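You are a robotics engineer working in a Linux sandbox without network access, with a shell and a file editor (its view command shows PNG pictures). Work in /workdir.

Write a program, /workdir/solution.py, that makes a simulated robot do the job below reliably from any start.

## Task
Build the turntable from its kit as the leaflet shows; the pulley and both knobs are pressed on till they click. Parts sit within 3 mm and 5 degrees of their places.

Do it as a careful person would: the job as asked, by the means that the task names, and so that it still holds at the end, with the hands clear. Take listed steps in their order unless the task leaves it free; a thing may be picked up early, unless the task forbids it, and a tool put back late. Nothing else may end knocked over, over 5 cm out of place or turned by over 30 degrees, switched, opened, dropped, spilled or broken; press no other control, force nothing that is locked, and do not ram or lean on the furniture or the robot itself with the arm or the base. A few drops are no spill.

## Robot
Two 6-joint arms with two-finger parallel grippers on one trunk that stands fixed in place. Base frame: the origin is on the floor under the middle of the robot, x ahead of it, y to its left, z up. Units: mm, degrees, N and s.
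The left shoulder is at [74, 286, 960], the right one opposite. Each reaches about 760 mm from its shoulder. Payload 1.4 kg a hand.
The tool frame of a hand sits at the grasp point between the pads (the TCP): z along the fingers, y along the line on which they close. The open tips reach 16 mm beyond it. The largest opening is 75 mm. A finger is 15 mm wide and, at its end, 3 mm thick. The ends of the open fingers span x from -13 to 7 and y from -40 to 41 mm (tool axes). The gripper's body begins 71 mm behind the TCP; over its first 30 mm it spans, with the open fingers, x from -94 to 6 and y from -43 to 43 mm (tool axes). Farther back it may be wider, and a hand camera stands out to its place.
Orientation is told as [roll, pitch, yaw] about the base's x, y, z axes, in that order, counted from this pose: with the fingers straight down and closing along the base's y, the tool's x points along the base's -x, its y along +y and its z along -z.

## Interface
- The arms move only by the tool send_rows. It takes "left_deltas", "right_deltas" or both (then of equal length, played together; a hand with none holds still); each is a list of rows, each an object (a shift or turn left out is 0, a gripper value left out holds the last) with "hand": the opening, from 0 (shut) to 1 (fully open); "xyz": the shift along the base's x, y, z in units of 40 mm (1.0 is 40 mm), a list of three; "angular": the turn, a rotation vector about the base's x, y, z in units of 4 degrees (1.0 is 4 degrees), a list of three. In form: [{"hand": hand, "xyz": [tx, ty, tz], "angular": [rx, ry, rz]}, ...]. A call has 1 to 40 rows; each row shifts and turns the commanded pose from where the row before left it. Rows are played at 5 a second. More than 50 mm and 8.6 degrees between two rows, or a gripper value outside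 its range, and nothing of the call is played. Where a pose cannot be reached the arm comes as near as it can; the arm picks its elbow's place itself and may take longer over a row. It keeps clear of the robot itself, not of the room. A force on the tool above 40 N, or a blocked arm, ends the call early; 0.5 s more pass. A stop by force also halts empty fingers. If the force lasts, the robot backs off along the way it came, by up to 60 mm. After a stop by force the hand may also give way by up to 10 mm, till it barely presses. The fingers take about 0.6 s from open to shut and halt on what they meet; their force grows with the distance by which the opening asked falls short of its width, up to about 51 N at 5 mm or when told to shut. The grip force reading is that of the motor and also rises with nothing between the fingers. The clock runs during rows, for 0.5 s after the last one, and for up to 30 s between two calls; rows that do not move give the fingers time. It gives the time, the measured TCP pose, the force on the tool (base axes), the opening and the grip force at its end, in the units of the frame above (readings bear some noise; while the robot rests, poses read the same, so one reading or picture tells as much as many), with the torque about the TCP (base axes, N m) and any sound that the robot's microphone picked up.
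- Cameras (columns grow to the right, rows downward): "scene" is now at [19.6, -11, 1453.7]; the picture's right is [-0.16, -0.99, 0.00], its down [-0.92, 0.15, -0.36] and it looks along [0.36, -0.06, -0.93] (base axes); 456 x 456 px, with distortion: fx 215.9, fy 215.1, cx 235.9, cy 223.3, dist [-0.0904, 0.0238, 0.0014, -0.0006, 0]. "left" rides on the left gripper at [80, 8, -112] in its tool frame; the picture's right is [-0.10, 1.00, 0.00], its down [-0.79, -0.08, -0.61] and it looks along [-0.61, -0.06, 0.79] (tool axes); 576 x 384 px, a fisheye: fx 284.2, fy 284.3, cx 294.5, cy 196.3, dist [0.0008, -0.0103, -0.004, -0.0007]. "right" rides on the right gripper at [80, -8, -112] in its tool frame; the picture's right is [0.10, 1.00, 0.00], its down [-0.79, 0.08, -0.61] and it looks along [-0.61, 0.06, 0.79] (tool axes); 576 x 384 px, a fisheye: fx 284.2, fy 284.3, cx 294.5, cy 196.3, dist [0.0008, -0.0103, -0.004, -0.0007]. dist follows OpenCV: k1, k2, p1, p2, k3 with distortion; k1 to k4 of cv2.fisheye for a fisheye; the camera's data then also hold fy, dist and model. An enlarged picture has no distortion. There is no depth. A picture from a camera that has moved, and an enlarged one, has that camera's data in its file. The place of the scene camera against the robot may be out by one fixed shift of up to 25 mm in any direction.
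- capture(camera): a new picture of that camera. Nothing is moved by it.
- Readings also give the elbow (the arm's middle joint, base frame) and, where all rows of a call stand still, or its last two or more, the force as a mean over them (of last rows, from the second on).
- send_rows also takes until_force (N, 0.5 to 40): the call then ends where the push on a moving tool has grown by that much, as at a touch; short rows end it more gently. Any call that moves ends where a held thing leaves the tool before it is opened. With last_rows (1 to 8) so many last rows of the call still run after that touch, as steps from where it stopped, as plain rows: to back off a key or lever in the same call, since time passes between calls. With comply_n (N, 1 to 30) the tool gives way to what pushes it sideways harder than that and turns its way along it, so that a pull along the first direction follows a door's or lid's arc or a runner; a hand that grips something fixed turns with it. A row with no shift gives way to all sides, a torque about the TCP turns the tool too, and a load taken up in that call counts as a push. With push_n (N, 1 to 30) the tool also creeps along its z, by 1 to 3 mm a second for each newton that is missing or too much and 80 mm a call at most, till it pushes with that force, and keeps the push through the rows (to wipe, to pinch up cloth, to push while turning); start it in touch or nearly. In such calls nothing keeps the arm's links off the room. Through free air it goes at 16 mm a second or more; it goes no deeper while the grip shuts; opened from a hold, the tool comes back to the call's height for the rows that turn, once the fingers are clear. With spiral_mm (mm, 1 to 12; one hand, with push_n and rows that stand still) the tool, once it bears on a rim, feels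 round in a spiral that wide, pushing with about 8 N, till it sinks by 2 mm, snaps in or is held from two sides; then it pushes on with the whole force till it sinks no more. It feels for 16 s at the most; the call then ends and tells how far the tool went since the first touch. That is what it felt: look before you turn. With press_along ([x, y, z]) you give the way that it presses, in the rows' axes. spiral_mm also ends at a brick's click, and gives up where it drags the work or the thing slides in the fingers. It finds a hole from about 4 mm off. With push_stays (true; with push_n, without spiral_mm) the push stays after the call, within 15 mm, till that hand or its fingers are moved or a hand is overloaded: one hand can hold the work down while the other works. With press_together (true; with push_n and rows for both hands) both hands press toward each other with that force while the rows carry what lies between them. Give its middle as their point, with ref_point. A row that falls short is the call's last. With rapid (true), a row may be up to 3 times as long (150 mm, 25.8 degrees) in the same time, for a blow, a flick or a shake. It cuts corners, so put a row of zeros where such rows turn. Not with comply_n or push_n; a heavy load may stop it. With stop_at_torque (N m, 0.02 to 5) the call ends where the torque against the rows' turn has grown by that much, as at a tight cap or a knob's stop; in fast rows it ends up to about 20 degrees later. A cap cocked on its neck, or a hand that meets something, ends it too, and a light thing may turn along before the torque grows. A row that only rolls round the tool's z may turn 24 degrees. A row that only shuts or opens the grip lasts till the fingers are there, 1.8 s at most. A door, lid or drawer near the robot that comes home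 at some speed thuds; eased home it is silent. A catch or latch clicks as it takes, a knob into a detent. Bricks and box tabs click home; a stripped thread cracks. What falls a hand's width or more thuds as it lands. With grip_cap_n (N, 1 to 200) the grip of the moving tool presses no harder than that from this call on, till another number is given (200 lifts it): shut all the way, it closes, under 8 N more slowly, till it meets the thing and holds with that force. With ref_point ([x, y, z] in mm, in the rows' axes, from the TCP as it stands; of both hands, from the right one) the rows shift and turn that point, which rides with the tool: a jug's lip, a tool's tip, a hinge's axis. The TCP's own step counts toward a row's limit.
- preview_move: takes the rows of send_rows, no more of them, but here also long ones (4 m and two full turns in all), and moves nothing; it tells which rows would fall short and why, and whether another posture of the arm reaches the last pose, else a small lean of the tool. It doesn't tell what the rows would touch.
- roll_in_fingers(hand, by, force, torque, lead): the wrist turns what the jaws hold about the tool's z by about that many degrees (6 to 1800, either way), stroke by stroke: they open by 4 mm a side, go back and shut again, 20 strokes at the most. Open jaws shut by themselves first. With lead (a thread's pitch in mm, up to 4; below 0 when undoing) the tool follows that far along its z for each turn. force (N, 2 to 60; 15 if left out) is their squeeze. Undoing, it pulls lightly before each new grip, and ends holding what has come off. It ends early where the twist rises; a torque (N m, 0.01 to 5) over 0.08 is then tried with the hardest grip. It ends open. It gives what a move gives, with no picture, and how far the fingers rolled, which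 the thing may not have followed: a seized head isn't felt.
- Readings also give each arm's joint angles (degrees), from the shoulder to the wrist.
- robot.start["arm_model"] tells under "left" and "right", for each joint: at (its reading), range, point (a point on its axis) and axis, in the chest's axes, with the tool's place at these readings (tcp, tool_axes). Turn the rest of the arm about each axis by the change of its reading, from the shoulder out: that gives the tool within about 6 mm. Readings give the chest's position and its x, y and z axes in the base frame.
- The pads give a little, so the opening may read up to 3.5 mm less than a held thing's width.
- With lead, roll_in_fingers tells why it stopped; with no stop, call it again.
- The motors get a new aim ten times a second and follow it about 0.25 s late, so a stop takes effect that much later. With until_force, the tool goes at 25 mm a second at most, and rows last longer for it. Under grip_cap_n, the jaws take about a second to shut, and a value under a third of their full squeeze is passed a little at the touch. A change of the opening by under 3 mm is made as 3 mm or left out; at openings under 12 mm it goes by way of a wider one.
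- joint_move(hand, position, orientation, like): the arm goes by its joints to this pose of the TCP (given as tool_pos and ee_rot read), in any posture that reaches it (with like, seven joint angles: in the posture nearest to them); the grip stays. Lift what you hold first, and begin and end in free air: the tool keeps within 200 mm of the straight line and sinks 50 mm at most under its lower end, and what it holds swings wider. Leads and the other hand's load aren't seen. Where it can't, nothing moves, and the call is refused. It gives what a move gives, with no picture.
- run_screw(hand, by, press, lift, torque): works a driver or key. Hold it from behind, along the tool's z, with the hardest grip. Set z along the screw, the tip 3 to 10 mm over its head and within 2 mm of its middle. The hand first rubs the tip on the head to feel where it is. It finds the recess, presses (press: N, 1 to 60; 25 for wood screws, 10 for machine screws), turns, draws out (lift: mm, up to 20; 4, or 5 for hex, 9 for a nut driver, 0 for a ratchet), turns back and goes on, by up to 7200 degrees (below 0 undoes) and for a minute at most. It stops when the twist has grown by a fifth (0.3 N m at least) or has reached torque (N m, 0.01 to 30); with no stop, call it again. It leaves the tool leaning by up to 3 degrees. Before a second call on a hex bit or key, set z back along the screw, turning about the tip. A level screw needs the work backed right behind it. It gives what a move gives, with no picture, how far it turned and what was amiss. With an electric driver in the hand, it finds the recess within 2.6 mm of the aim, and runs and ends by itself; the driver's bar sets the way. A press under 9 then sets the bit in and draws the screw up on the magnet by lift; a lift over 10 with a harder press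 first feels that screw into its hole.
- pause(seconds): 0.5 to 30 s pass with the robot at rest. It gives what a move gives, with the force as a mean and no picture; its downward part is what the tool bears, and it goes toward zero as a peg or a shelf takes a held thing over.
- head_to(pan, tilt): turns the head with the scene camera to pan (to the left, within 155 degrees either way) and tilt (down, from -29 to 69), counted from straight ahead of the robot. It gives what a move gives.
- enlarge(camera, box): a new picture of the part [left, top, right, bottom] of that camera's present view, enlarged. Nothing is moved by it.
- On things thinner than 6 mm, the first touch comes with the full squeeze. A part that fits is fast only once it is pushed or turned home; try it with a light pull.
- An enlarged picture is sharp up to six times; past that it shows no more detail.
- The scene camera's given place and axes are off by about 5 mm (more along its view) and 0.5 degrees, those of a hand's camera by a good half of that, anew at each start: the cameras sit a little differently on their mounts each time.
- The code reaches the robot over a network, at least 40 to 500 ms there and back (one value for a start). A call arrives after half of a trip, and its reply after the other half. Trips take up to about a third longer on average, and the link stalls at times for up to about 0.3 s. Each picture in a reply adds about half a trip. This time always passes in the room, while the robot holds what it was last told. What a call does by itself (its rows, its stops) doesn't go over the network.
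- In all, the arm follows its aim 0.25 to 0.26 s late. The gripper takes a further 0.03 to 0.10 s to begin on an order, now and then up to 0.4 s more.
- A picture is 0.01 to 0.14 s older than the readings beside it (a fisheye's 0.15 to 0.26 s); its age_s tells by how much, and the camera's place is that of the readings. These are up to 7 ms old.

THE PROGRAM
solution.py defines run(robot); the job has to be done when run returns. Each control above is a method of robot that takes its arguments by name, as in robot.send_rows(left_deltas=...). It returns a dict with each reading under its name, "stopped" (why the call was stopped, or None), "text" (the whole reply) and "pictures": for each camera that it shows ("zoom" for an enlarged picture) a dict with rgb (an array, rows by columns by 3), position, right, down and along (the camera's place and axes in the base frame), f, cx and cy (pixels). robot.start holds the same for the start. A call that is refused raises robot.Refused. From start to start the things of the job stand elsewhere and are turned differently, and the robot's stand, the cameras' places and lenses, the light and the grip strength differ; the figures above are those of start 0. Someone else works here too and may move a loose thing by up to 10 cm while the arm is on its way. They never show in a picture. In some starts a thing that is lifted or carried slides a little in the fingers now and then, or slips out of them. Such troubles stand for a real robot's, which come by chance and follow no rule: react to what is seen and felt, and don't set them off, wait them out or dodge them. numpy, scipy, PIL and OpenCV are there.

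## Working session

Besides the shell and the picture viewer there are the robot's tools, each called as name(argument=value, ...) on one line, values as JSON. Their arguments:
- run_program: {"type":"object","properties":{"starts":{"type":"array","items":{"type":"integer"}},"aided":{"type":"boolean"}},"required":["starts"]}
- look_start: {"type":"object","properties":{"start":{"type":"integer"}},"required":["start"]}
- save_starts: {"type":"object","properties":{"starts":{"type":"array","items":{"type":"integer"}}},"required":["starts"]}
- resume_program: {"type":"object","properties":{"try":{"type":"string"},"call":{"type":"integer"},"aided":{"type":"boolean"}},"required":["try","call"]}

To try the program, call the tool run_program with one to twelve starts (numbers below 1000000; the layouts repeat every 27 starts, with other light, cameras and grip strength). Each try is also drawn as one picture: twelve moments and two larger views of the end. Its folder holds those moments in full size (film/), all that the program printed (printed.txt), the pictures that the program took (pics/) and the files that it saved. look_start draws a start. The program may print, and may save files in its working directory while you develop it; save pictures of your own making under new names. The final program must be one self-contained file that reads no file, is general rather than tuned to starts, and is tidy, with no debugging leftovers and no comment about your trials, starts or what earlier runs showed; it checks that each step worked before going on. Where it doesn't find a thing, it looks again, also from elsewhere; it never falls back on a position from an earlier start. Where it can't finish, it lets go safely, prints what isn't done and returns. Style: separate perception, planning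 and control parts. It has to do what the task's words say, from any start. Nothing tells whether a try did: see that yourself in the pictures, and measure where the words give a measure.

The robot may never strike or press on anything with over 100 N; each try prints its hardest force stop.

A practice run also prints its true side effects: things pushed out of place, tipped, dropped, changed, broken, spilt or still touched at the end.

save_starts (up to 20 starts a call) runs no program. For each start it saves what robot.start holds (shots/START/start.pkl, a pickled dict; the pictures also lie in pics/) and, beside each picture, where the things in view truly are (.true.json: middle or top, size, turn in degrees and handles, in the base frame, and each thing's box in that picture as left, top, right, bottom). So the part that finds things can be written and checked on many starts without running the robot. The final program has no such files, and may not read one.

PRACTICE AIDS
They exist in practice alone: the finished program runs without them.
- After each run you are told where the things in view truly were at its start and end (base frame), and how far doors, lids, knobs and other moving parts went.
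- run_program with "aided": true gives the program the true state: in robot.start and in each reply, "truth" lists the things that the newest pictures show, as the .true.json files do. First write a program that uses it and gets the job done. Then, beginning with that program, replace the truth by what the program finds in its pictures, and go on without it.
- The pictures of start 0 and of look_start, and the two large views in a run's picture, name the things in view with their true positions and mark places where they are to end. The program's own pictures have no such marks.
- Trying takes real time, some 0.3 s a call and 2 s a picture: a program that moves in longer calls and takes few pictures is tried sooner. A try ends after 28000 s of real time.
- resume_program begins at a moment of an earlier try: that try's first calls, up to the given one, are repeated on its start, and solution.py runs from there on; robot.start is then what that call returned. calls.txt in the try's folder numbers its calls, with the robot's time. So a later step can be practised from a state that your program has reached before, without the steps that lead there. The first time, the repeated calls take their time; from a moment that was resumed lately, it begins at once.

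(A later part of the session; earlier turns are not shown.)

View /workdir/v/m.png

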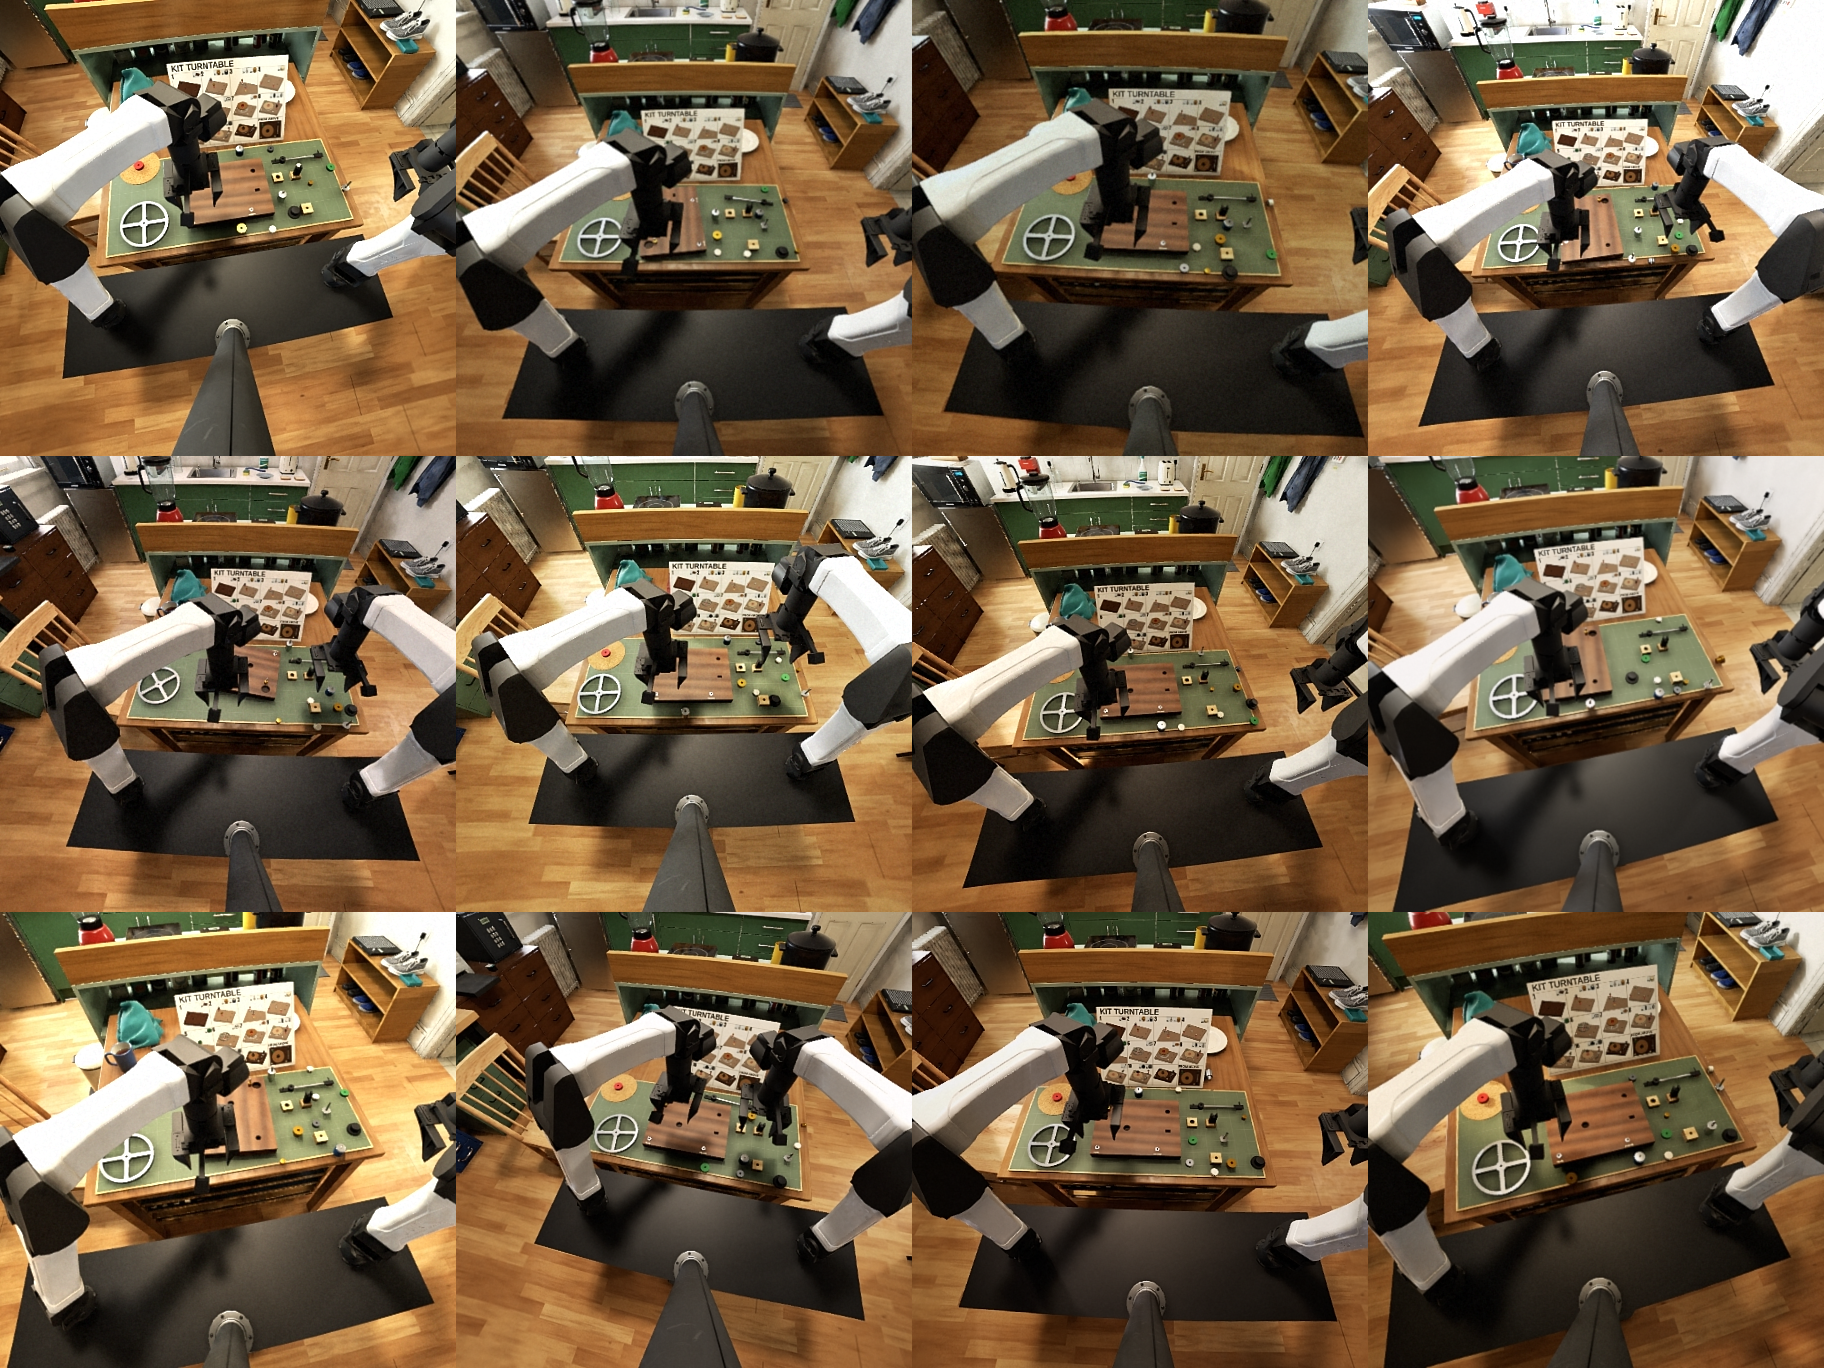

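```bash
cd /workdir; cat > solution.py <<'E'
import numpy as np, cv2
def run(robot):
    s=robot.start
    def rows(d,n): return [{"xyz":list(np.array(d)/40/n)}]*n
    r=robot.send_rows(left_deltas=rows(np.array([200,520,1000])-s['left_tool_pos'],20))
    print(r['text']); print(r.keys(), r['pictures'].keys())
    r=robot.head_to(pan=-5,tilt=45)
    print(r['text']); print(r['pictures'].keys())
    p=robot.capture(camera='scene')
    print(p['text'])
    p=p['pictures']['scene']
    def px(P):
        d=np.array(P)-p['position']; z=d@p['along']
        return p['cx']+p['f']*(d@p['right'])/z,p['cy']+p['f']*(d@p['down'])/z
    u,v=px([760,-100,880]); print(u,v)
    for b in [(u-75,v-55,u+75,v+55)]+[(u+a-30,v+b-30,u+a+30,v+b+30) for b in(-20,20) for a in (-40,0,40)]:
        r=robot.enlarge(camera='scene',box=[int(x) for x in b]); z=r['pictures']['zoom']; print(r['text'],z['rgb'].shape,{k:v for k,v in z.items() if k!='rgb'})
    for P in [(415,-50,800),(345,250,766),(597,272,766),(350,-330,770),(520,-330,770)]:
        u,v=px(P)
        r=robot.enlarge(camera='scene',box=[int(u-50),int(v-50),int(u+50),int(v+50)])
E
```

```text
(no output)
```

run_program(starts=[0], aided=true)

```text
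start 0: the program ran to its end; ended at 10 s after 15 calls; force stops 0; side effects: none; picture: runs/003_start0/film.png
truly, at the start (base frame, mm): turntable plinth middle [415.0, -50.0, 797.0], turned -90.0 degrees; brass bearing middle [266.0, -79.0, 774.0], turned 109.0 degrees; steel spindle middle [363.0, -488.0, 793.0], turned -41.0 degrees; spoked platter middle [345.0, 250.0, 766.0], turned -90.0 degrees; cork mat middle [597.0, 272.0, 766.0], turned -176.0 degrees; record weight middle [303.0, -277.0, 772.0], turned 92.0 degrees; blue motor middle [593.0, -129.0, 782.0], turned 33.0 degrees; idler wheel middle [470.0, -474.0, 764.0], turned 28.0 degrees; arm pillar middle [358.0, -238.0, 796.0], turned 12.0 degrees; arm rest middle [450.0, -320.0, 793.0], turned -90.0 degrees; tone arm middle [536.0, -353.0, 771.0], turned 0.0 degrees; counterweight ring middle [591.0, -256.0, 766.0], turned 155.0 degrees; brass pulley middle [409.0, -369.0, 767.0], turned -46.0 degrees; cream knob middle [251.0, -184.0, 767.0], turned -123.0 degrees; cream knob middle [488.0, -344.0, 767.0], turned -62.0 degrees; turntable kit board middle [435.0, -50.0, 766.0], turned -90.0 degrees
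truly, at the end (base frame, mm): turntable plinth middle [415.0, -50.0, 797.0], turned -90.0 degrees; brass bearing middle [266.0, -79.0, 774.0], turned 109.0 degrees; steel spindle middle [363.0, -488.0, 793.0], turned -41.0 degrees; spoked platter middle [345.0, 250.0, 766.0], turned -90.0 degrees; cork mat middle [597.0, 272.0, 766.0], turned -176.0 degrees; record weight middle [303.0, -277.0, 772.0], turned 92.0 degrees; blue motor middle [593.0, -129.0, 782.0], turned 33.0 degrees; idler wheel middle [470.0, -474.0, 764.0], turned 28.0 degrees; arm pillar middle [358.0, -238.0, 796.0], turned 12.0 degrees; arm rest middle [450.0, -320.0, 793.0], turned -90.0 degrees; tone arm middle [536.0, -353.0, 771.0], turned 0.0 degrees; counterweight ring middle [591.0, -256.0, 766.0], turned 155.0 degrees; brass pulley middle [409.0, -369.0, 767.0], turned -46.0 degrees; cream knob middle [251.0, -184.0, 767.0], turned -123.0 degrees; cream knob middle [488.0, -344.0, 767.0], turned -62.0 degrees
t_ee_rot: [-0.6, 0.2, -0.2]
right_wrist_force: [0.1, -0.6, 0.2]
right_wrist_torque: [0.03, 0.0, 0.02]
right_finger_gap: 75.0
right_gripper_force: 0.0
right_joint angles: [-46.3, 3.5, 0.0, 97.8, 78.4, 90.5, -46.1]
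right_elbow: [85.0, -326.0, 1224.0]
chest position: [-0.0, -0.0, 959.9]
chest axes: [[1.0, 0.0, 0.0], [0.0, 1.0, 0.0], [0.0, 0.0, 1.0]]
head pan, tilt: [-4.9, 45.0]
dict_keys([])
taken
242.95514500355512 206.85373621708936
2.97 times; it has an f, cx and cy of its own (456, 456, 3) {'position': array([  55.1,   -8.7, 1488.9]), 'right': array([-0.0858, -0.9963,  0.    ]), 'down': array([-0.7041,  0.0606, -0.7075]), 'along': array([ 0.7049, -0.0607, -0.7067]), 'f': 641.8, 'cx': 208.9, 'cy': 281.5, 'age_s': 0.015}
7.41 times; it has an f, cx and cy of its own (456, 456, 3) {'position': array([  55.1,   -8.7, 1488.9]), 'right': array([-0.0858, -0.9963,  0.    ]), 'down': array([-0.7041,  0.0606, -0.7075]), 'along': array([ 0.7049, -0.0607, -0.7067]), 'f': 1600.6, 'cx': 483.4, 'cy': 510.2, 'age_s': 0.02}
7.46 times; it has an f, cx and cy of its own (456, 456, 3) {'position': array([  55.1,   -8.7, 1488.9]), 'right': array([-0.0858, -0.9963,  0.    ]), 'down': array([-0.7041,  0.0606, -0.7075]), 'along': array([ 0.7049, -0.0607, -0.7067]), 'f': 1610.2, 'cx': 181.5, 'cy': 510.5, 'age_s': 0.018}
7.38 times; it has an f, cx and cy of its own (456, 456, 3) {'position': array([  55.1,   -8.7, 1488.9]), 'right': array([-0.0858, -0.9963,  0.    ]), 'down': array([-0.7041,  0.0606, -0.7075]), 'along': array([ 0.7049, -0.0607, -0.7067]), 'f': 1593.5, 'cx': -118.7, 'cy': 509.9, 'age_s': 0.043}
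7.49 times; it has an f, cx and cy of its own (456, 456, 3) {'position': array([  55.1,   -8.7, 1488.9]), 'right': array([-0.0858, -0.9963,  0.    ]), 'down': array([-0.7041,  0.0606, -0.7075]), 'along': array([ 0.7049, -0.0607, -0.7067]), 'f': 1617.4, 'cx': 484.3, 'cy': 207.7, 'age_s': 0.034}
7.54 times; it has an f, cx and cy of its own (456, 456, 3) {'position': array([  55.1,   -8.7, 1488.9]), 'right': array([-0.0858, -0.9963,  0.    ]), 'down': array([-0.7041,  0.0606, -0.7075]), 'along': array([ 0.7049, -0.0607, -0.7067]), 'f': 1627.2, 'cx': 181.7, 'cy': 207.6, 'age_s': 0.015}
7.47 times; it has an f, cx and cy of its own (456, 456, 3) {'position': array([  55.1,   -8.7, 1488.9]), 'right': array([-0.0858, -0.9963,  0.    ]), 'down': array([-0.7041,  0.0606, -0.7075]), 'along': array([ 0.7049, -0.0607, -0.7067]), 'f': 1612.6, 'cx': -120.4, 'cy': 207.8, 'age_s': 0.04}
```

```bash
cd /workdir; ls -R runs; cat runs/003_start0/calls.txt; head -60 runs/003_start0/printed.txt
```

```text
runs:
003_start0

runs/003_start0:
calls.txt
film
film.png
pics
printed.txt
solution.py

runs/003_start0/film:
00_0s.png
01_0s.png
02_6s.png
03_6s.png
04_6s.png
05_6s.png
06_6s.png
07_6s.png
08_6s.png
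09_6s.png
10_10s.png
11_10s.png

runs/003_start0/pics:
000_left.json
000_left.png
000_right.json
000_right.png
000_scene.json
000_scene.png
004_scene.json
004_scene.png
005_zoom.json
005_zoom.png
006_zoom.json
006_zoom.png
007_zoom.json
007_zoom.png
008_zoom.json
008_zoom.png
009_zoom.json
009_zoom.png
010_zoom.json
010_zoom.png
011_zoom.json
011_zoom.png
012_zoom.json
012_zoom.png
013_zoom.json
013_zoom.png
014_zoom.json
014_zoom.png
015_zoom.json
015_zoom.png
016_zoom.json
016_zoom.png
1 4.7 s send_rows
2 6.2 s head_to
3 6.4 s capture
4 6.7 s enlarge
5 7.0 s enlarge
6 7.3 s enlarge
7 7.6 s enlarge
8 7.9 s enlarge
9 8.2 s enlarge
10 8.4 s enlarge
11 8.7 s enlarge
12 9.0 s enlarge
13 9.4 s enlarge
14 9.7 s enlarge
15 9.9 s enlarge
clock: 4.7
left_tool_pos: [197.1, 522.6, 1002.4]
left_ee_rot: [0.2, 0.1, 0.0]
left_wrist_force: [-2.0, -1.9, -1.2]
left_wrist_torque: [0.04, 0.02, 0.04]
left_finger_gap: 75.0
left_gripper_force: 0.0
left_joint angles: [-50.8, 3.3, 0.0, 96.1, 80.5, 90.2, -50.8]
left_elbow: [81.9, 327.1, 1224.0]
right_tool_pos: [214.5, -510.0, 994.2]
right_ee_rot: [-0.6, 0.2, -0.2]
right_wrist_force: [-0.3, 0.5, 0.6]
right_wrist_torque: [-0.01, -0.02, 0.0]
right_finger_gap: 75.0
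right_gripper_force: 0.0
right_joint angles: [-46.3, 3.5, 0.0, 97.8, 78.4, 90.5, -46.1]
right_elbow: [85.0, -326.0, 1224.0]
left joints allow a turn about the tool's z of: [60.0, -180.0]
chest position: [-0.0, -0.0, 959.9]
chest axes: [[1.0, 0.0, 0.0], [0.0, 1.0, 0.0], [0.0, 0.0, 1.0]]
head pan, tilt: [-9.5, 68.6]
dict_keys(['stopped', 'text', 'clock', 'left_tool_pos', 'left_ee_rot', 'left_wrist_force', 'left_wrist_torque', 'left_finger_gap', 'left_gripper_force', 'left_joint angles', 'left_elbow', 'right_tool_pos', 'right_ee_rot', 'right_wrist_force', 'right_wrist_torque', 'right_finger_gap', 'right_gripper_force', 'right_joint angles', 'right_elbow', "left joints allow a turn about the tool's z of", 'chest position', 'chest axes', 'head pan, tilt', 'truth', 'pictures']) dict_keys([])
clock: 6.2
left_tool_pos: [197.4, 522.8, 1002.5]
left_ee_rot: [0.2, 0.0, 0.0]
left_wrist_force: [-0.7, -1.3, -1.4]
left_wrist_torque: [0.0, 0.02, 0.01]
left_finger_gap: 75.0
left_gripper_force: 0.0
left_joint angles: [-50.7, 3.3, 0.0, 96.1, 80.4, 90.2, -50.7]
left_elbow: [81.9, 327.1, 1224.0]
right_tool_pos: [214.5, -510.1, 994.2]
right_ee_rot: [-0.6, 0.2, -0.2]
right_wrist_force: [0.1, -0.6, 0.2]
right_wrist_torque: [0.03, 0.0, 0.02]
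right_finger_gap: 75.0
right_gripper_force: 0.0
right_joint angles: [-46.3, 3.5, 0.0, 97.8, 78.4, 90.5, -46.1]
right_elbow: [85.0, -326.0, 1224.0]
chest position: [-0.0, -0.0, 959.9]
chest axes: [[1.0, 0.0, 0.0], [0.0, 1.0, 0.0], [0.0, 0.0, 1.0]]
head pan, tilt: [-4.9, 45.0]
dict_keys([])
taken
242.95514500355512 206.85373621708936
2.97 times; it has an f, cx and cy of its own (456, 456, 3) {'position': array([  55.1,   -8.7, 1488.9]), 'right': array([-0.0858, -0.9963,  0.    ]), 'down': array([-0.7041,  0.0606, -0.7075]), 'along': array([ 0.7049, -0.0607, -0.7067]), 'f': 641.8, 'cx': 208.9, 'cy': 281.5, 'age_s': 0.015}
7.41 times; it has an f, cx and cy of its own (456, 456, 3) {'position': array([  55.1,   -8.7, 1488.9]), 'right': array([-0.0858, -0.9963,  0.    ]), 'down': array([-0.7041,  0.0606, -0.7075]), 'along': array([ 0.7049, -0.0607, -0.7067]), 'f': 1600.6, 'cx': 483.4, 'cy': 510.2, 'age_s': 0.02}
7.46 times; it has an f, cx and cy of its own (456, 456, 3) {'position': array([  55.1,   -8.7, 1488.9]), 'right': array([-0.0858, -0.9963,  0.    ]), 'down': array([-0.7041,  0.0606, -0.7075]), 'along': array([ 0.7049, -0.0607, -0.7067]), 'f': 1610.2, 'cx': 181.5, 'cy': 510.5, 'age_s': 0.018}
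7.38 times; it has an f, cx and cy of its own (456, 456, 3) {'position': array([  55.1,   -8.7, 1488.9]), 'right': array([-0.0858, -0.9963,  0.    ]), 'down': array([-0.7041,  0.0606, -0.7075]), 'along': array([ 0.7049, -0.0607, -0.7067]), 'f': 1593.5, 'cx': -118.7, 'cy': 509.9, 'age_s': 0.043}
7.49 times; it has an f, cx and cy of its own (456, 456, 3) {'position': array([  55.1,   -8.7, 1488.9]), 'right': array([-0.0858, -0.9963,  0.    ]), 'down': array([-0.7041,  0.0606, -0.7075]), 'along': array([ 0.7049, -0.0607, -0.7067]), 'f': 1617.4, 'cx': 484.3, 'cy': 207.7, 'age_s': 0.034}
7.54 times; it has an f, cx and cy of its own (456, 456, 3) {'position': array([  55.1,   -8.7, 1488.9]), 'right': array([-0.0858, -0.9963,  0.    ]), 'down': array([-0.7041,  0.0606, -0.7075]), 'along': array([ 0.7049, -0.0607, -0.7067]), 'f': 1627.2, 'cx': 181.7, 'cy': 207.6, 'age_s': 0.015}
7.47 times; it has an f, cx and cy of its own (456, 456, 3) {'position': array([  55.1,   -8.7, 1488.9]), 'right': array([-0.0858, -0.9963,  0.    ]), 'down': array([-0.7041,  0.0606, -0.7075]), 'along': array([ 0.7049, -0.0607, -0.7067]), 'f': 1612.6, 'cx': -120.4, 'cy': 207.8, 'age_s': 0.04}
```

View /workdir/runs/003_start0/film.png

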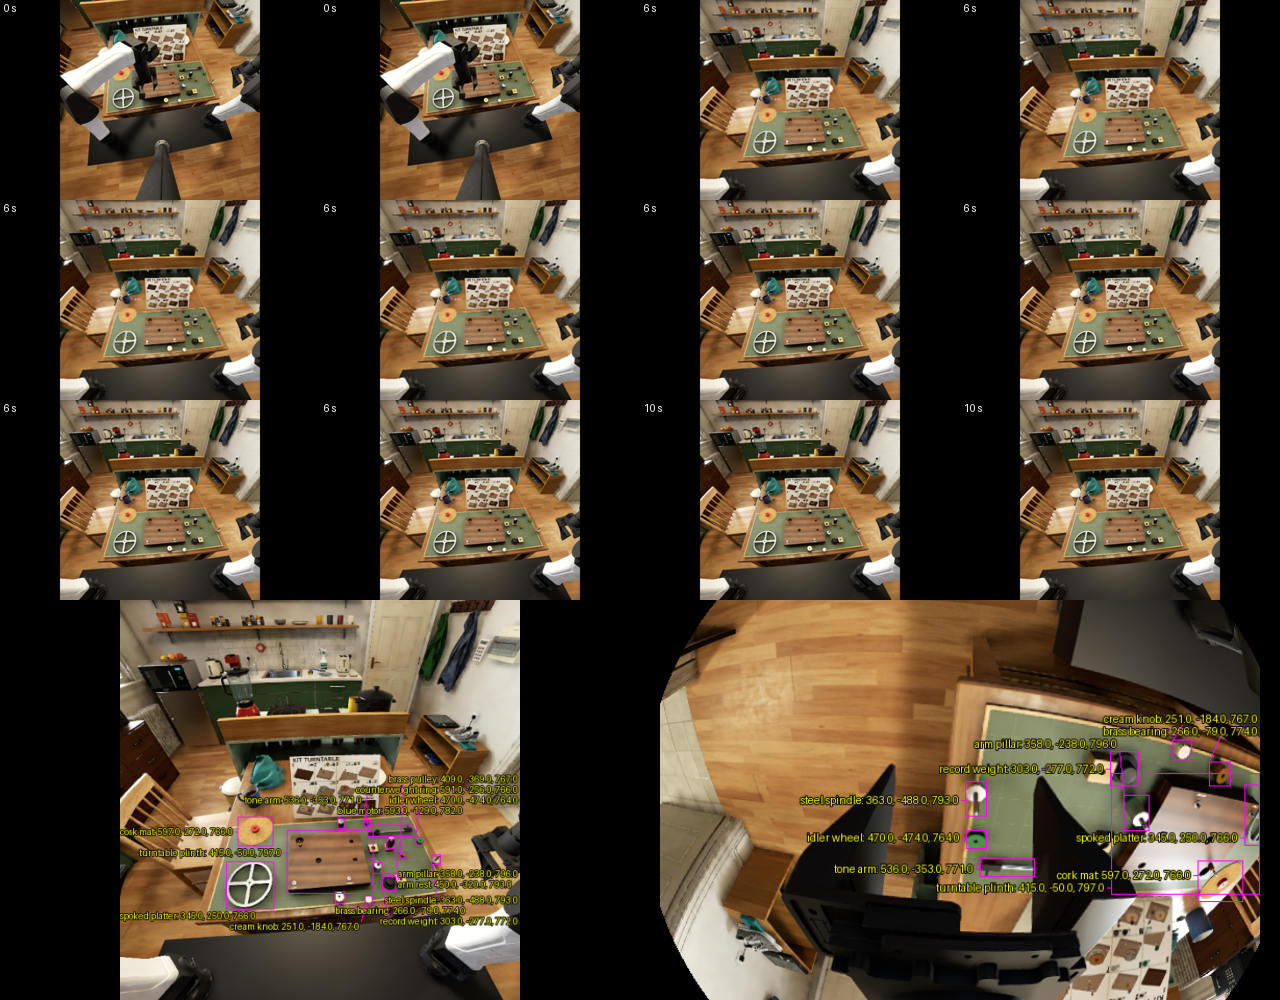

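```bash
cd /workdir; mkdir -p tools; cat > tools/mont.py <<'E'
import sys,cv2,numpy as np
def mont(ims,cols,scale=1.0):
    ims=[cv2.resize(i,None,fx=scale,fy=scale,interpolation=cv2.INTER_CUBIC if scale>1 else cv2.INTER_AREA) for i in ims]
    h=max(i.shape[0] for i in ims); w=max(i.shape[1] for i in ims)
    rows=(len(ims)+cols-1)//cols
    M=np.zeros((rows*h,cols*w,3),np.uint8)
    for k,i in enumerate(ims): M[k//cols*h:k//cols*h+i.shape[0],k%cols*w:k%cols*w+i.shape[1]]=i
    return M
if __name__=='__main__':
    out=sys.argv[1]; cols=int(sys.argv[2]); sc=float(sys.argv[3])
    ims=[]
    for f in sys.argv[4:]:
        i=cv2.imread(f); cv2.putText(i,f.split('/')[-1][:-4],(2,12),0,0.4,(0,255,255),1); ims.append(i)
    cv2.imwrite(out,mont(ims,cols,sc))
E
P=runs/003_start0/pics; python3 tools/mont.py v/m.png 3 1.4 $P/00[6-9]_zoom.png $P/01[01]_zoom.png;  python3 tools/mont.py v/m2.png 3 1.4 $P/005_zoom.png $P/01[2-6]_zoom.png
```

```text
(no output)
```

View /workdir/v/m.png

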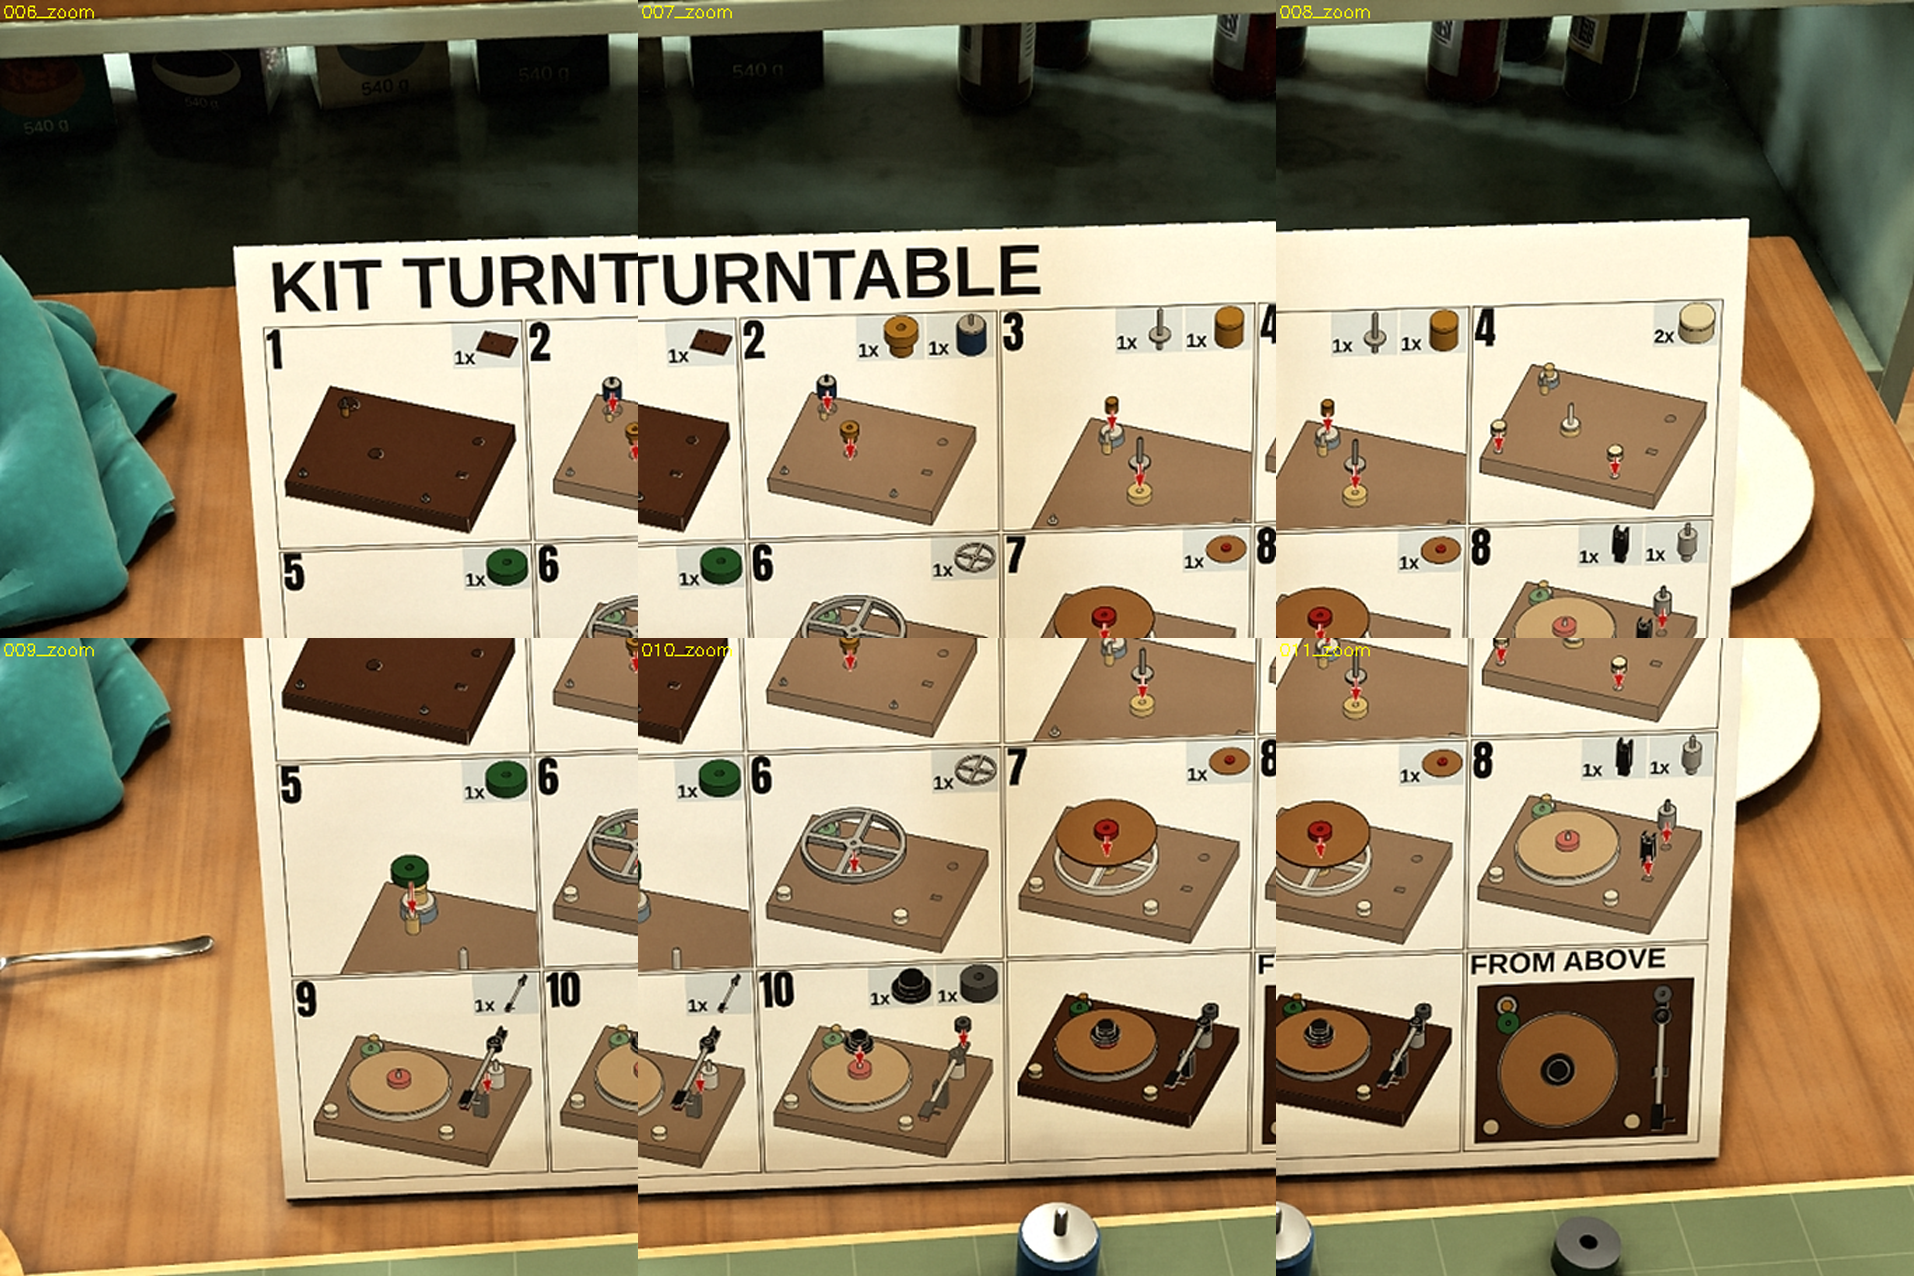

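View /workdir/v/m2.png

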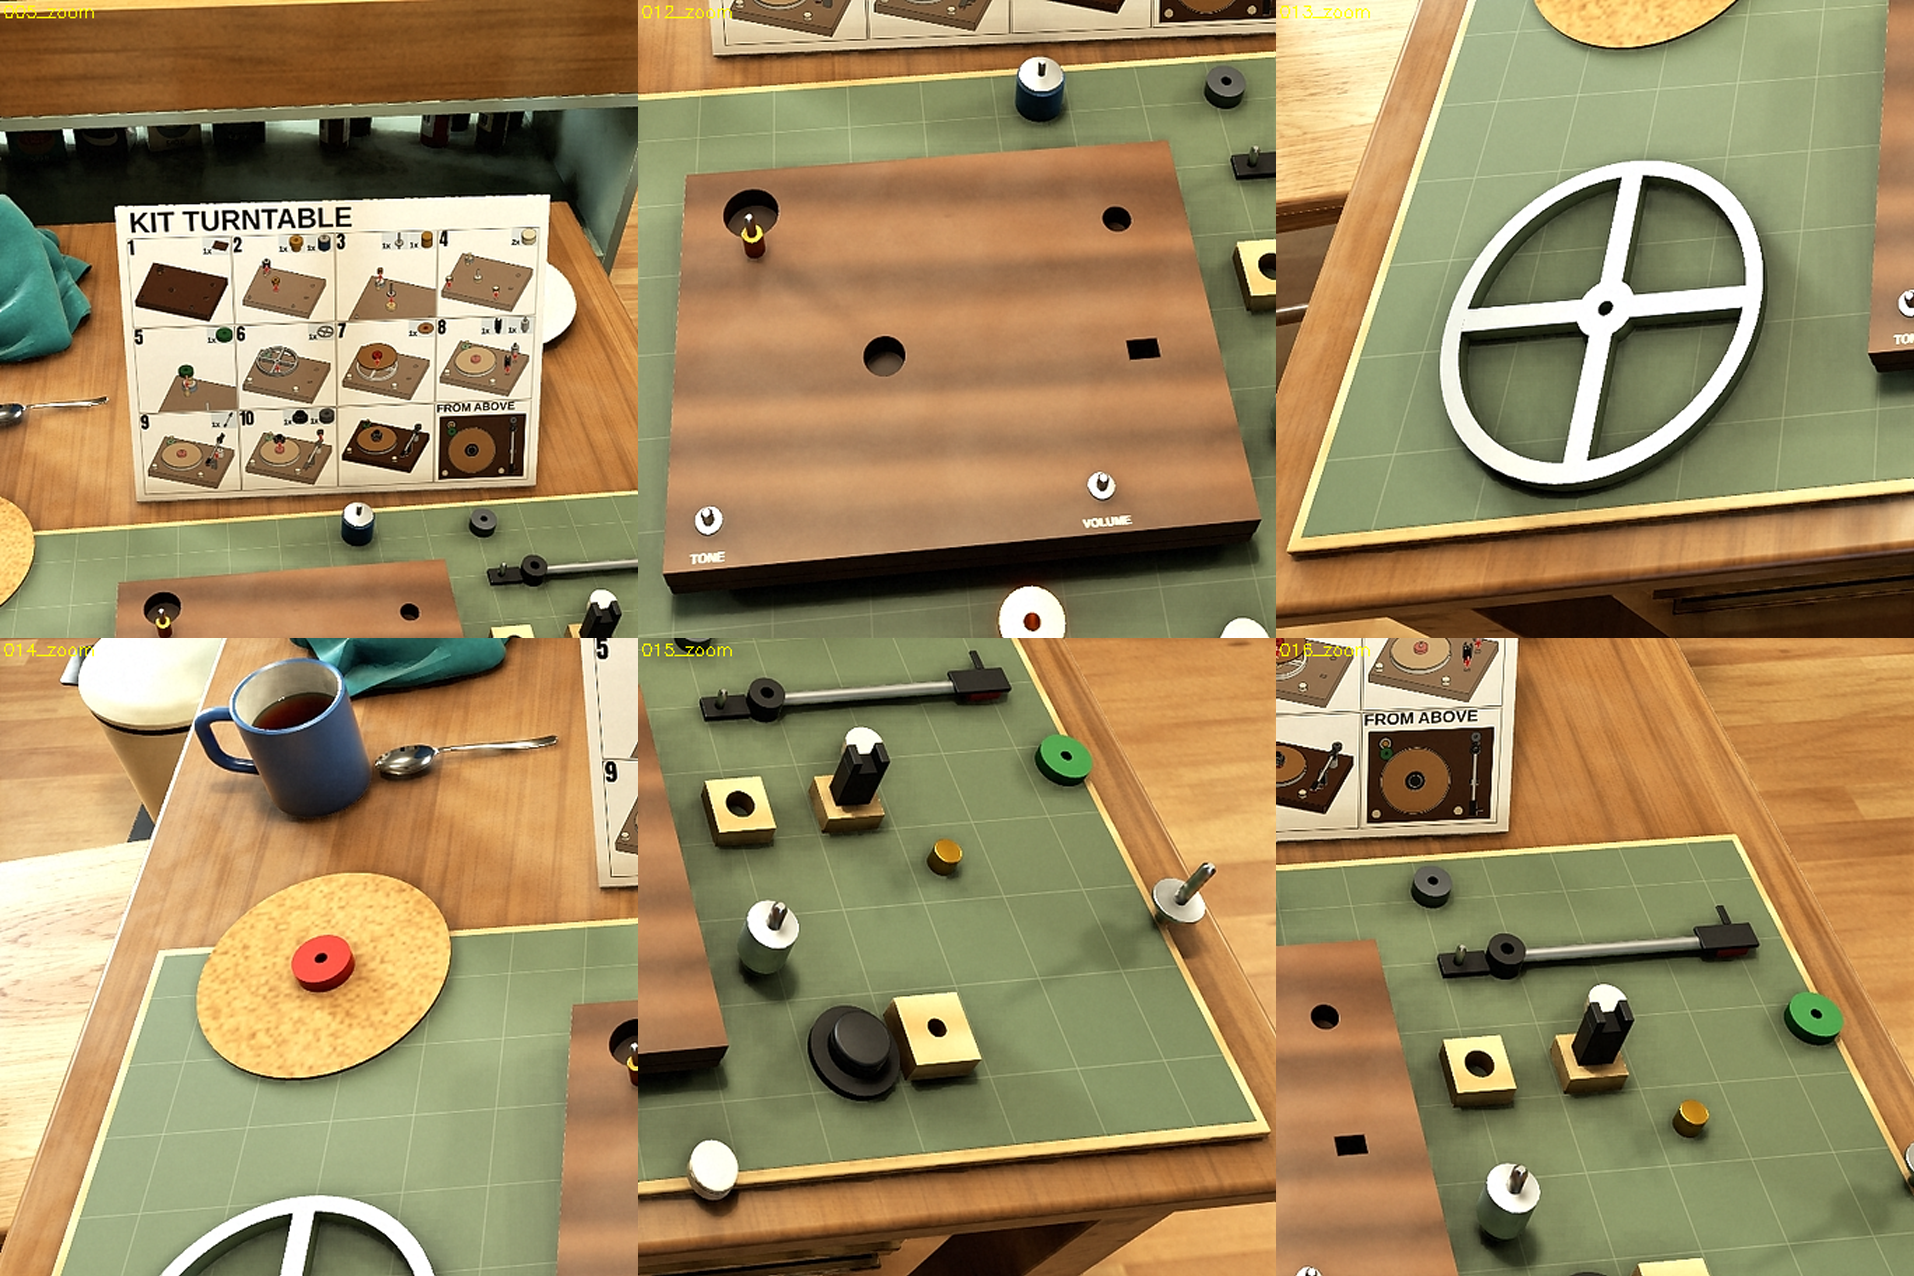

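look_start(start=8)

```text
clock: 0.0
left_tool_pos: [274.4, -5.4, 994.5]
left_ee_rot: [0.2, -0.4, -0.1]
left_wrist_force: [-0.4, 1.4, 0.5]
left_wrist_torque: [0.03, -0.01, 0.0]
left_finger_gap: 75.1
left_gripper_force: 0.1
left_joint angles: [49.9, 29.9, 0.0, 63.2, 86.7, 90.4, 49.8]
left_elbow: [158.0, 184.0, 1189.1]
right_tool_pos: [193.8, -522.0, 995.2]
right_ee_rot: [-0.7, 0.2, -0.1]
right_wrist_force: [-1.2, -0.3, 0.5]
right_wrist_torque: [0.01, -0.03, 0.03]
right_finger_gap: 75.1
right_gripper_force: 0.1
right_joint angles: [-51.0, 2.3, 0.0, 98.8, 78.5, 90.6, -50.9]
right_elbow: [79.2, -324.0, 1224.1]
chest position: [0.1, 0.1, 959.9]
chest axes: [[1.0, 0.0, 0.0], [0.0, 1.0, 0.0], [0.0, 0.0, 1.0]]
head pan, tilt: [-10.5, 58.1]
pictures: runs/004_start8/pics/000_scene.png, runs/004_start8/pics/000_right.png, runs/004_start8/pics/000_left.png
```

```bash
cd /workdir; pip list 2>/dev/null | head -40; which gcc g++ cc; cat > /tmp/a.py <<'E'
import json,pickle,glob
import numpy as np
for s in range(27):
    T={}
    for c in ['scene','left','right']:
        for t in json.load(open(f'shots/{s}/pics/000_{c}.true.json'))['things']:
            T[(t['name'],tuple(t['centre']))]=t
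    B=[t for t in T.values() if 'board' in t['name']][0]['centre']
    out=[]
    for t in T.values():
        c=t['centre']
        d=min(np.hypot(c[0]-60,c[1]-300),np.hypot(c[0]-60,c[1]+300))
        if 'turntable' in t['name']: continue
        f=''
        if t['tilt']: f+=f" tilt{t['tilt']}"
        if t['foot_top_z'][0]==750: f+=' table'
        if d>600: f+=f' far{d:.0f}'
        if 'rest' in t['name'] and (abs(c[0]-B[0]-15)>2 or abs(c[1]-B[1]+270)>2): f+=f" moved yaw{t['yaw']}"
        if f: out.append(f"{t['name'].split()[-1]}({c[0]-B[0]:.0f},{c[1]-B[1]:.0f}){f}")
    print(s,'; '.join(out))
E
python3 /tmp/a.py
```

```text
0 
1 mat(177,269) far652; wheel(152,-371) far627; ring(92,-450) tilt26
2 mat(174,287) far600; pillar(150,-28) far639; knob(88,-461) tilt86
3 spindle(-196,-137) table; mat(143,312) far618; motor(169,-309) far644; ring(-208,-211) tilt90; knob(72,-448) tilt32
4 spindle(-195,-378) table; mat(186,293) far611; knob(-199,-273) tilt31
5 pulley(11,-449) table
6 weight(-110,-447) tilt19 table; pillar(165,28) far650; ring(66,-447) tilt32
7 bearing(-85,-473) tilt77; mat(151,372) far620; knob(161,-305) far638
8 mat(140,295) far624; pillar(151,-178) far626; knob(177,-343) far667
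9 pulley(90,-459) tilt88
10 motor(148,4) far624; pillar(275,-294) tilt90 far702; knob(173,-156) far629
11 spindle(18,-445) table; knob(106,-458) tilt86
12 wheel(-194,-374) tilt32 table; pillar(176,-339) far608; knob(-40,-450) tilt29
13 spindle(-58,-209) tilt104; mat(193,308) tilt6; motor(-88,-477) tilt90
14 knob(-26,-448) tilt33; knob(175,-286) far603
15 pillar(141,-11) far614
16 pillar(37,-227) tilt1; knob(-121,-459) tilt86
17 mat(169,350) far652; motor(138,-135) far650; wheel(113,-444) tilt31
18 spindle(-112,-445) table; pillar(234,-326) tilt90 far671
19 motor(102,-486) tilt90
20 wheel(-199,-316) tilt23; ring(-196,-370) tilt37; pulley(-167,-460) tilt88; knob(-199,-205) tilt31; knob(199,-295) tilt31 table far633
21 spindle(-154,-240) tilt104; wheel(-162,-445) tilt30; pillar(146,-68) far616; ring(76,-448) tilt29
22 spindle(-155,-162) tilt104
23 
24 mat(165,332) far645; weight(-196,-144) tilt21; knob(21,-450) tilt30
25 ring(-200,-246) tilt26 table; pulley(-210,-218) tilt90
26 mat(125,315) far611; wheel(-34,-451) tilt20 table; pillar(148,-224) far647; ring(60,-449) tilt29; knob(161,-352) far638which: no gcc in (/usr/local/sbin:/usr/local/bin:/usr/sbin:/usr/bin:/sbin:/bin)
which: no g++ in (/usr/local/sbin:/usr/local/bin:/usr/sbin:/usr/bin:/sbin:/bin)
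which: no cc in (/usr/local/sbin:/usr/local/bin:/usr/sbin:/usr/bin:/sbin:/bin)
```

View /workdir/runs/004_start8/pics/000_left.png

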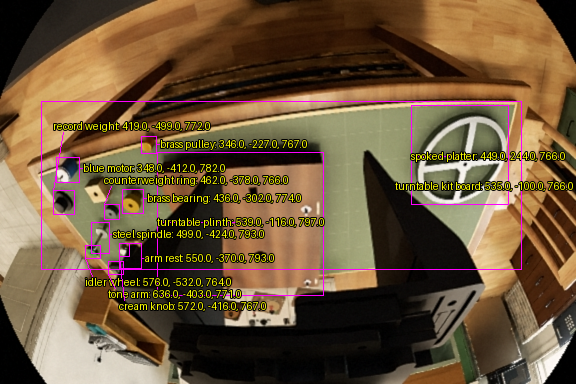

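```bash
cd /workdir; python3 -V; python3 - <<'E'
import pkgutil
print([m.name for m in pkgutil.iter_modules() if 'site-packages' in str(m.module_finder) or 'dist-packages' in str(m.module_finder)])
import pickle,numpy as np
for s in range(8):
    d=pickle.load(open(f'shots/{s}/start.pkl','rb'))
    for c,p in d['pictures'].items(): print(s,c,p['f'],p['fy'],p['cx'],p['cy'],p['dist'],p['position'] if c=='scene' else '')
E
lscpu | grep -E "Model name|Flags" | cut -c1-300
```

```text
Python 3.13.15
['OpenGL', 'PIL', 'absl', 'etils', 'fsspec', 'glfw', 'importlib_resources', 'mujoco', 'numpy', 'scipy', 'typing_extensions', 'zipp']
0 scene 215.9 215.1 235.9 223.3 [-0.0904  0.0238  0.0014 -0.0006  0.    ] [  19.6  -11.  1453.7]
0 right 284.2 284.3 294.5 196.3 [ 0.0008 -0.0103 -0.004  -0.0007] 
0 left 284.2 284.3 294.5 196.3 [ 0.0008 -0.0103 -0.004  -0.0007] 
1 scene 217.1 216.3 235.9 223.3 [-0.0904  0.0238  0.0014 -0.0006  0.    ] [3.930e+01 2.000e-01 1.469e+03]
1 right 284.2 284.3 294.5 196.3 [ 0.0008 -0.0103 -0.004  -0.0007] 
1 left 284.2 284.3 294.5 196.3 [ 0.0008 -0.0103 -0.004  -0.0007] 
2 scene 246.6 245.8 235.9 223.3 [-0.0904  0.0238  0.0014 -0.0006  0.    ] [  38.     4.5 1467.8]
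2 right 284.2 284.3 294.5 196.3 [ 0.0008 -0.0103 -0.004  -0.0007] 
2 left 284.2 284.3 294.5 196.3 [ 0.0008 -0.0103 -0.004  -0.0007] 
3 scene 203.1 202.4 235.9 223.3 [-0.0904  0.0238  0.0014 -0.0006  0.    ] [  40.4   -6.5 1470.3]
3 right 284.2 284.3 294.5 196.3 [ 0.0008 -0.0103 -0.004  -0.0007] 
3 left 284.2 284.3 294.5 196.3 [ 0.0008 -0.0103 -0.004  -0.0007] 
4 scene 200.6 199.9 235.9 223.3 [-0.0904  0.0238  0.0014 -0.0006  0.    ] [  37.1    2.9 1466.9]
4 right 284.2 284.3 294.5 196.3 [ 0.0008 -0.0103 -0.004  -0.0007] 
4 left 284.2 284.3 294.5 196.3 [ 0.0008 -0.0103 -0.004  -0.0007] 
5 scene 201.7 201.0 235.9 223.3 [-0.0904  0.0238  0.0014 -0.0006  0.    ] [ 3.3000e+01 -7.0000e-01  1.4632e+03]
5 right 284.2 284.3 294.5 196.3 [ 0.0008 -0.0103 -0.004  -0.0007] 
5 left 284.2 284.3 294.5 196.3 [ 0.0008 -0.0103 -0.004  -0.0007] 
6 scene 204.8 204.1 235.9 223.3 [-0.0904  0.0238  0.0014 -0.0006  0.    ] [  41.3   -6.7 1471.2]
6 right 284.2 284.3 294.5 196.3 [ 0.0008 -0.0103 -0.004  -0.0007] 
6 left 284.2 284.3 294.5 196.3 [ 0.0008 -0.0103 -0.004  -0.0007] 
7 scene 231.4 230.6 235.9 223.3 [-0.0904  0.0238  0.0014 -0.0006  0.    ] [  35.5  -16.4 1466.9]
7 right 284.2 284.3 294.5 196.3 [ 0.0008 -0.0103 -0.004  -0.0007] 
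7 left 284.2 284.3 294.5 196.3 [ 0.0008 -0.0103 -0.004  -0.0007] bash: lscpu: command not found
```

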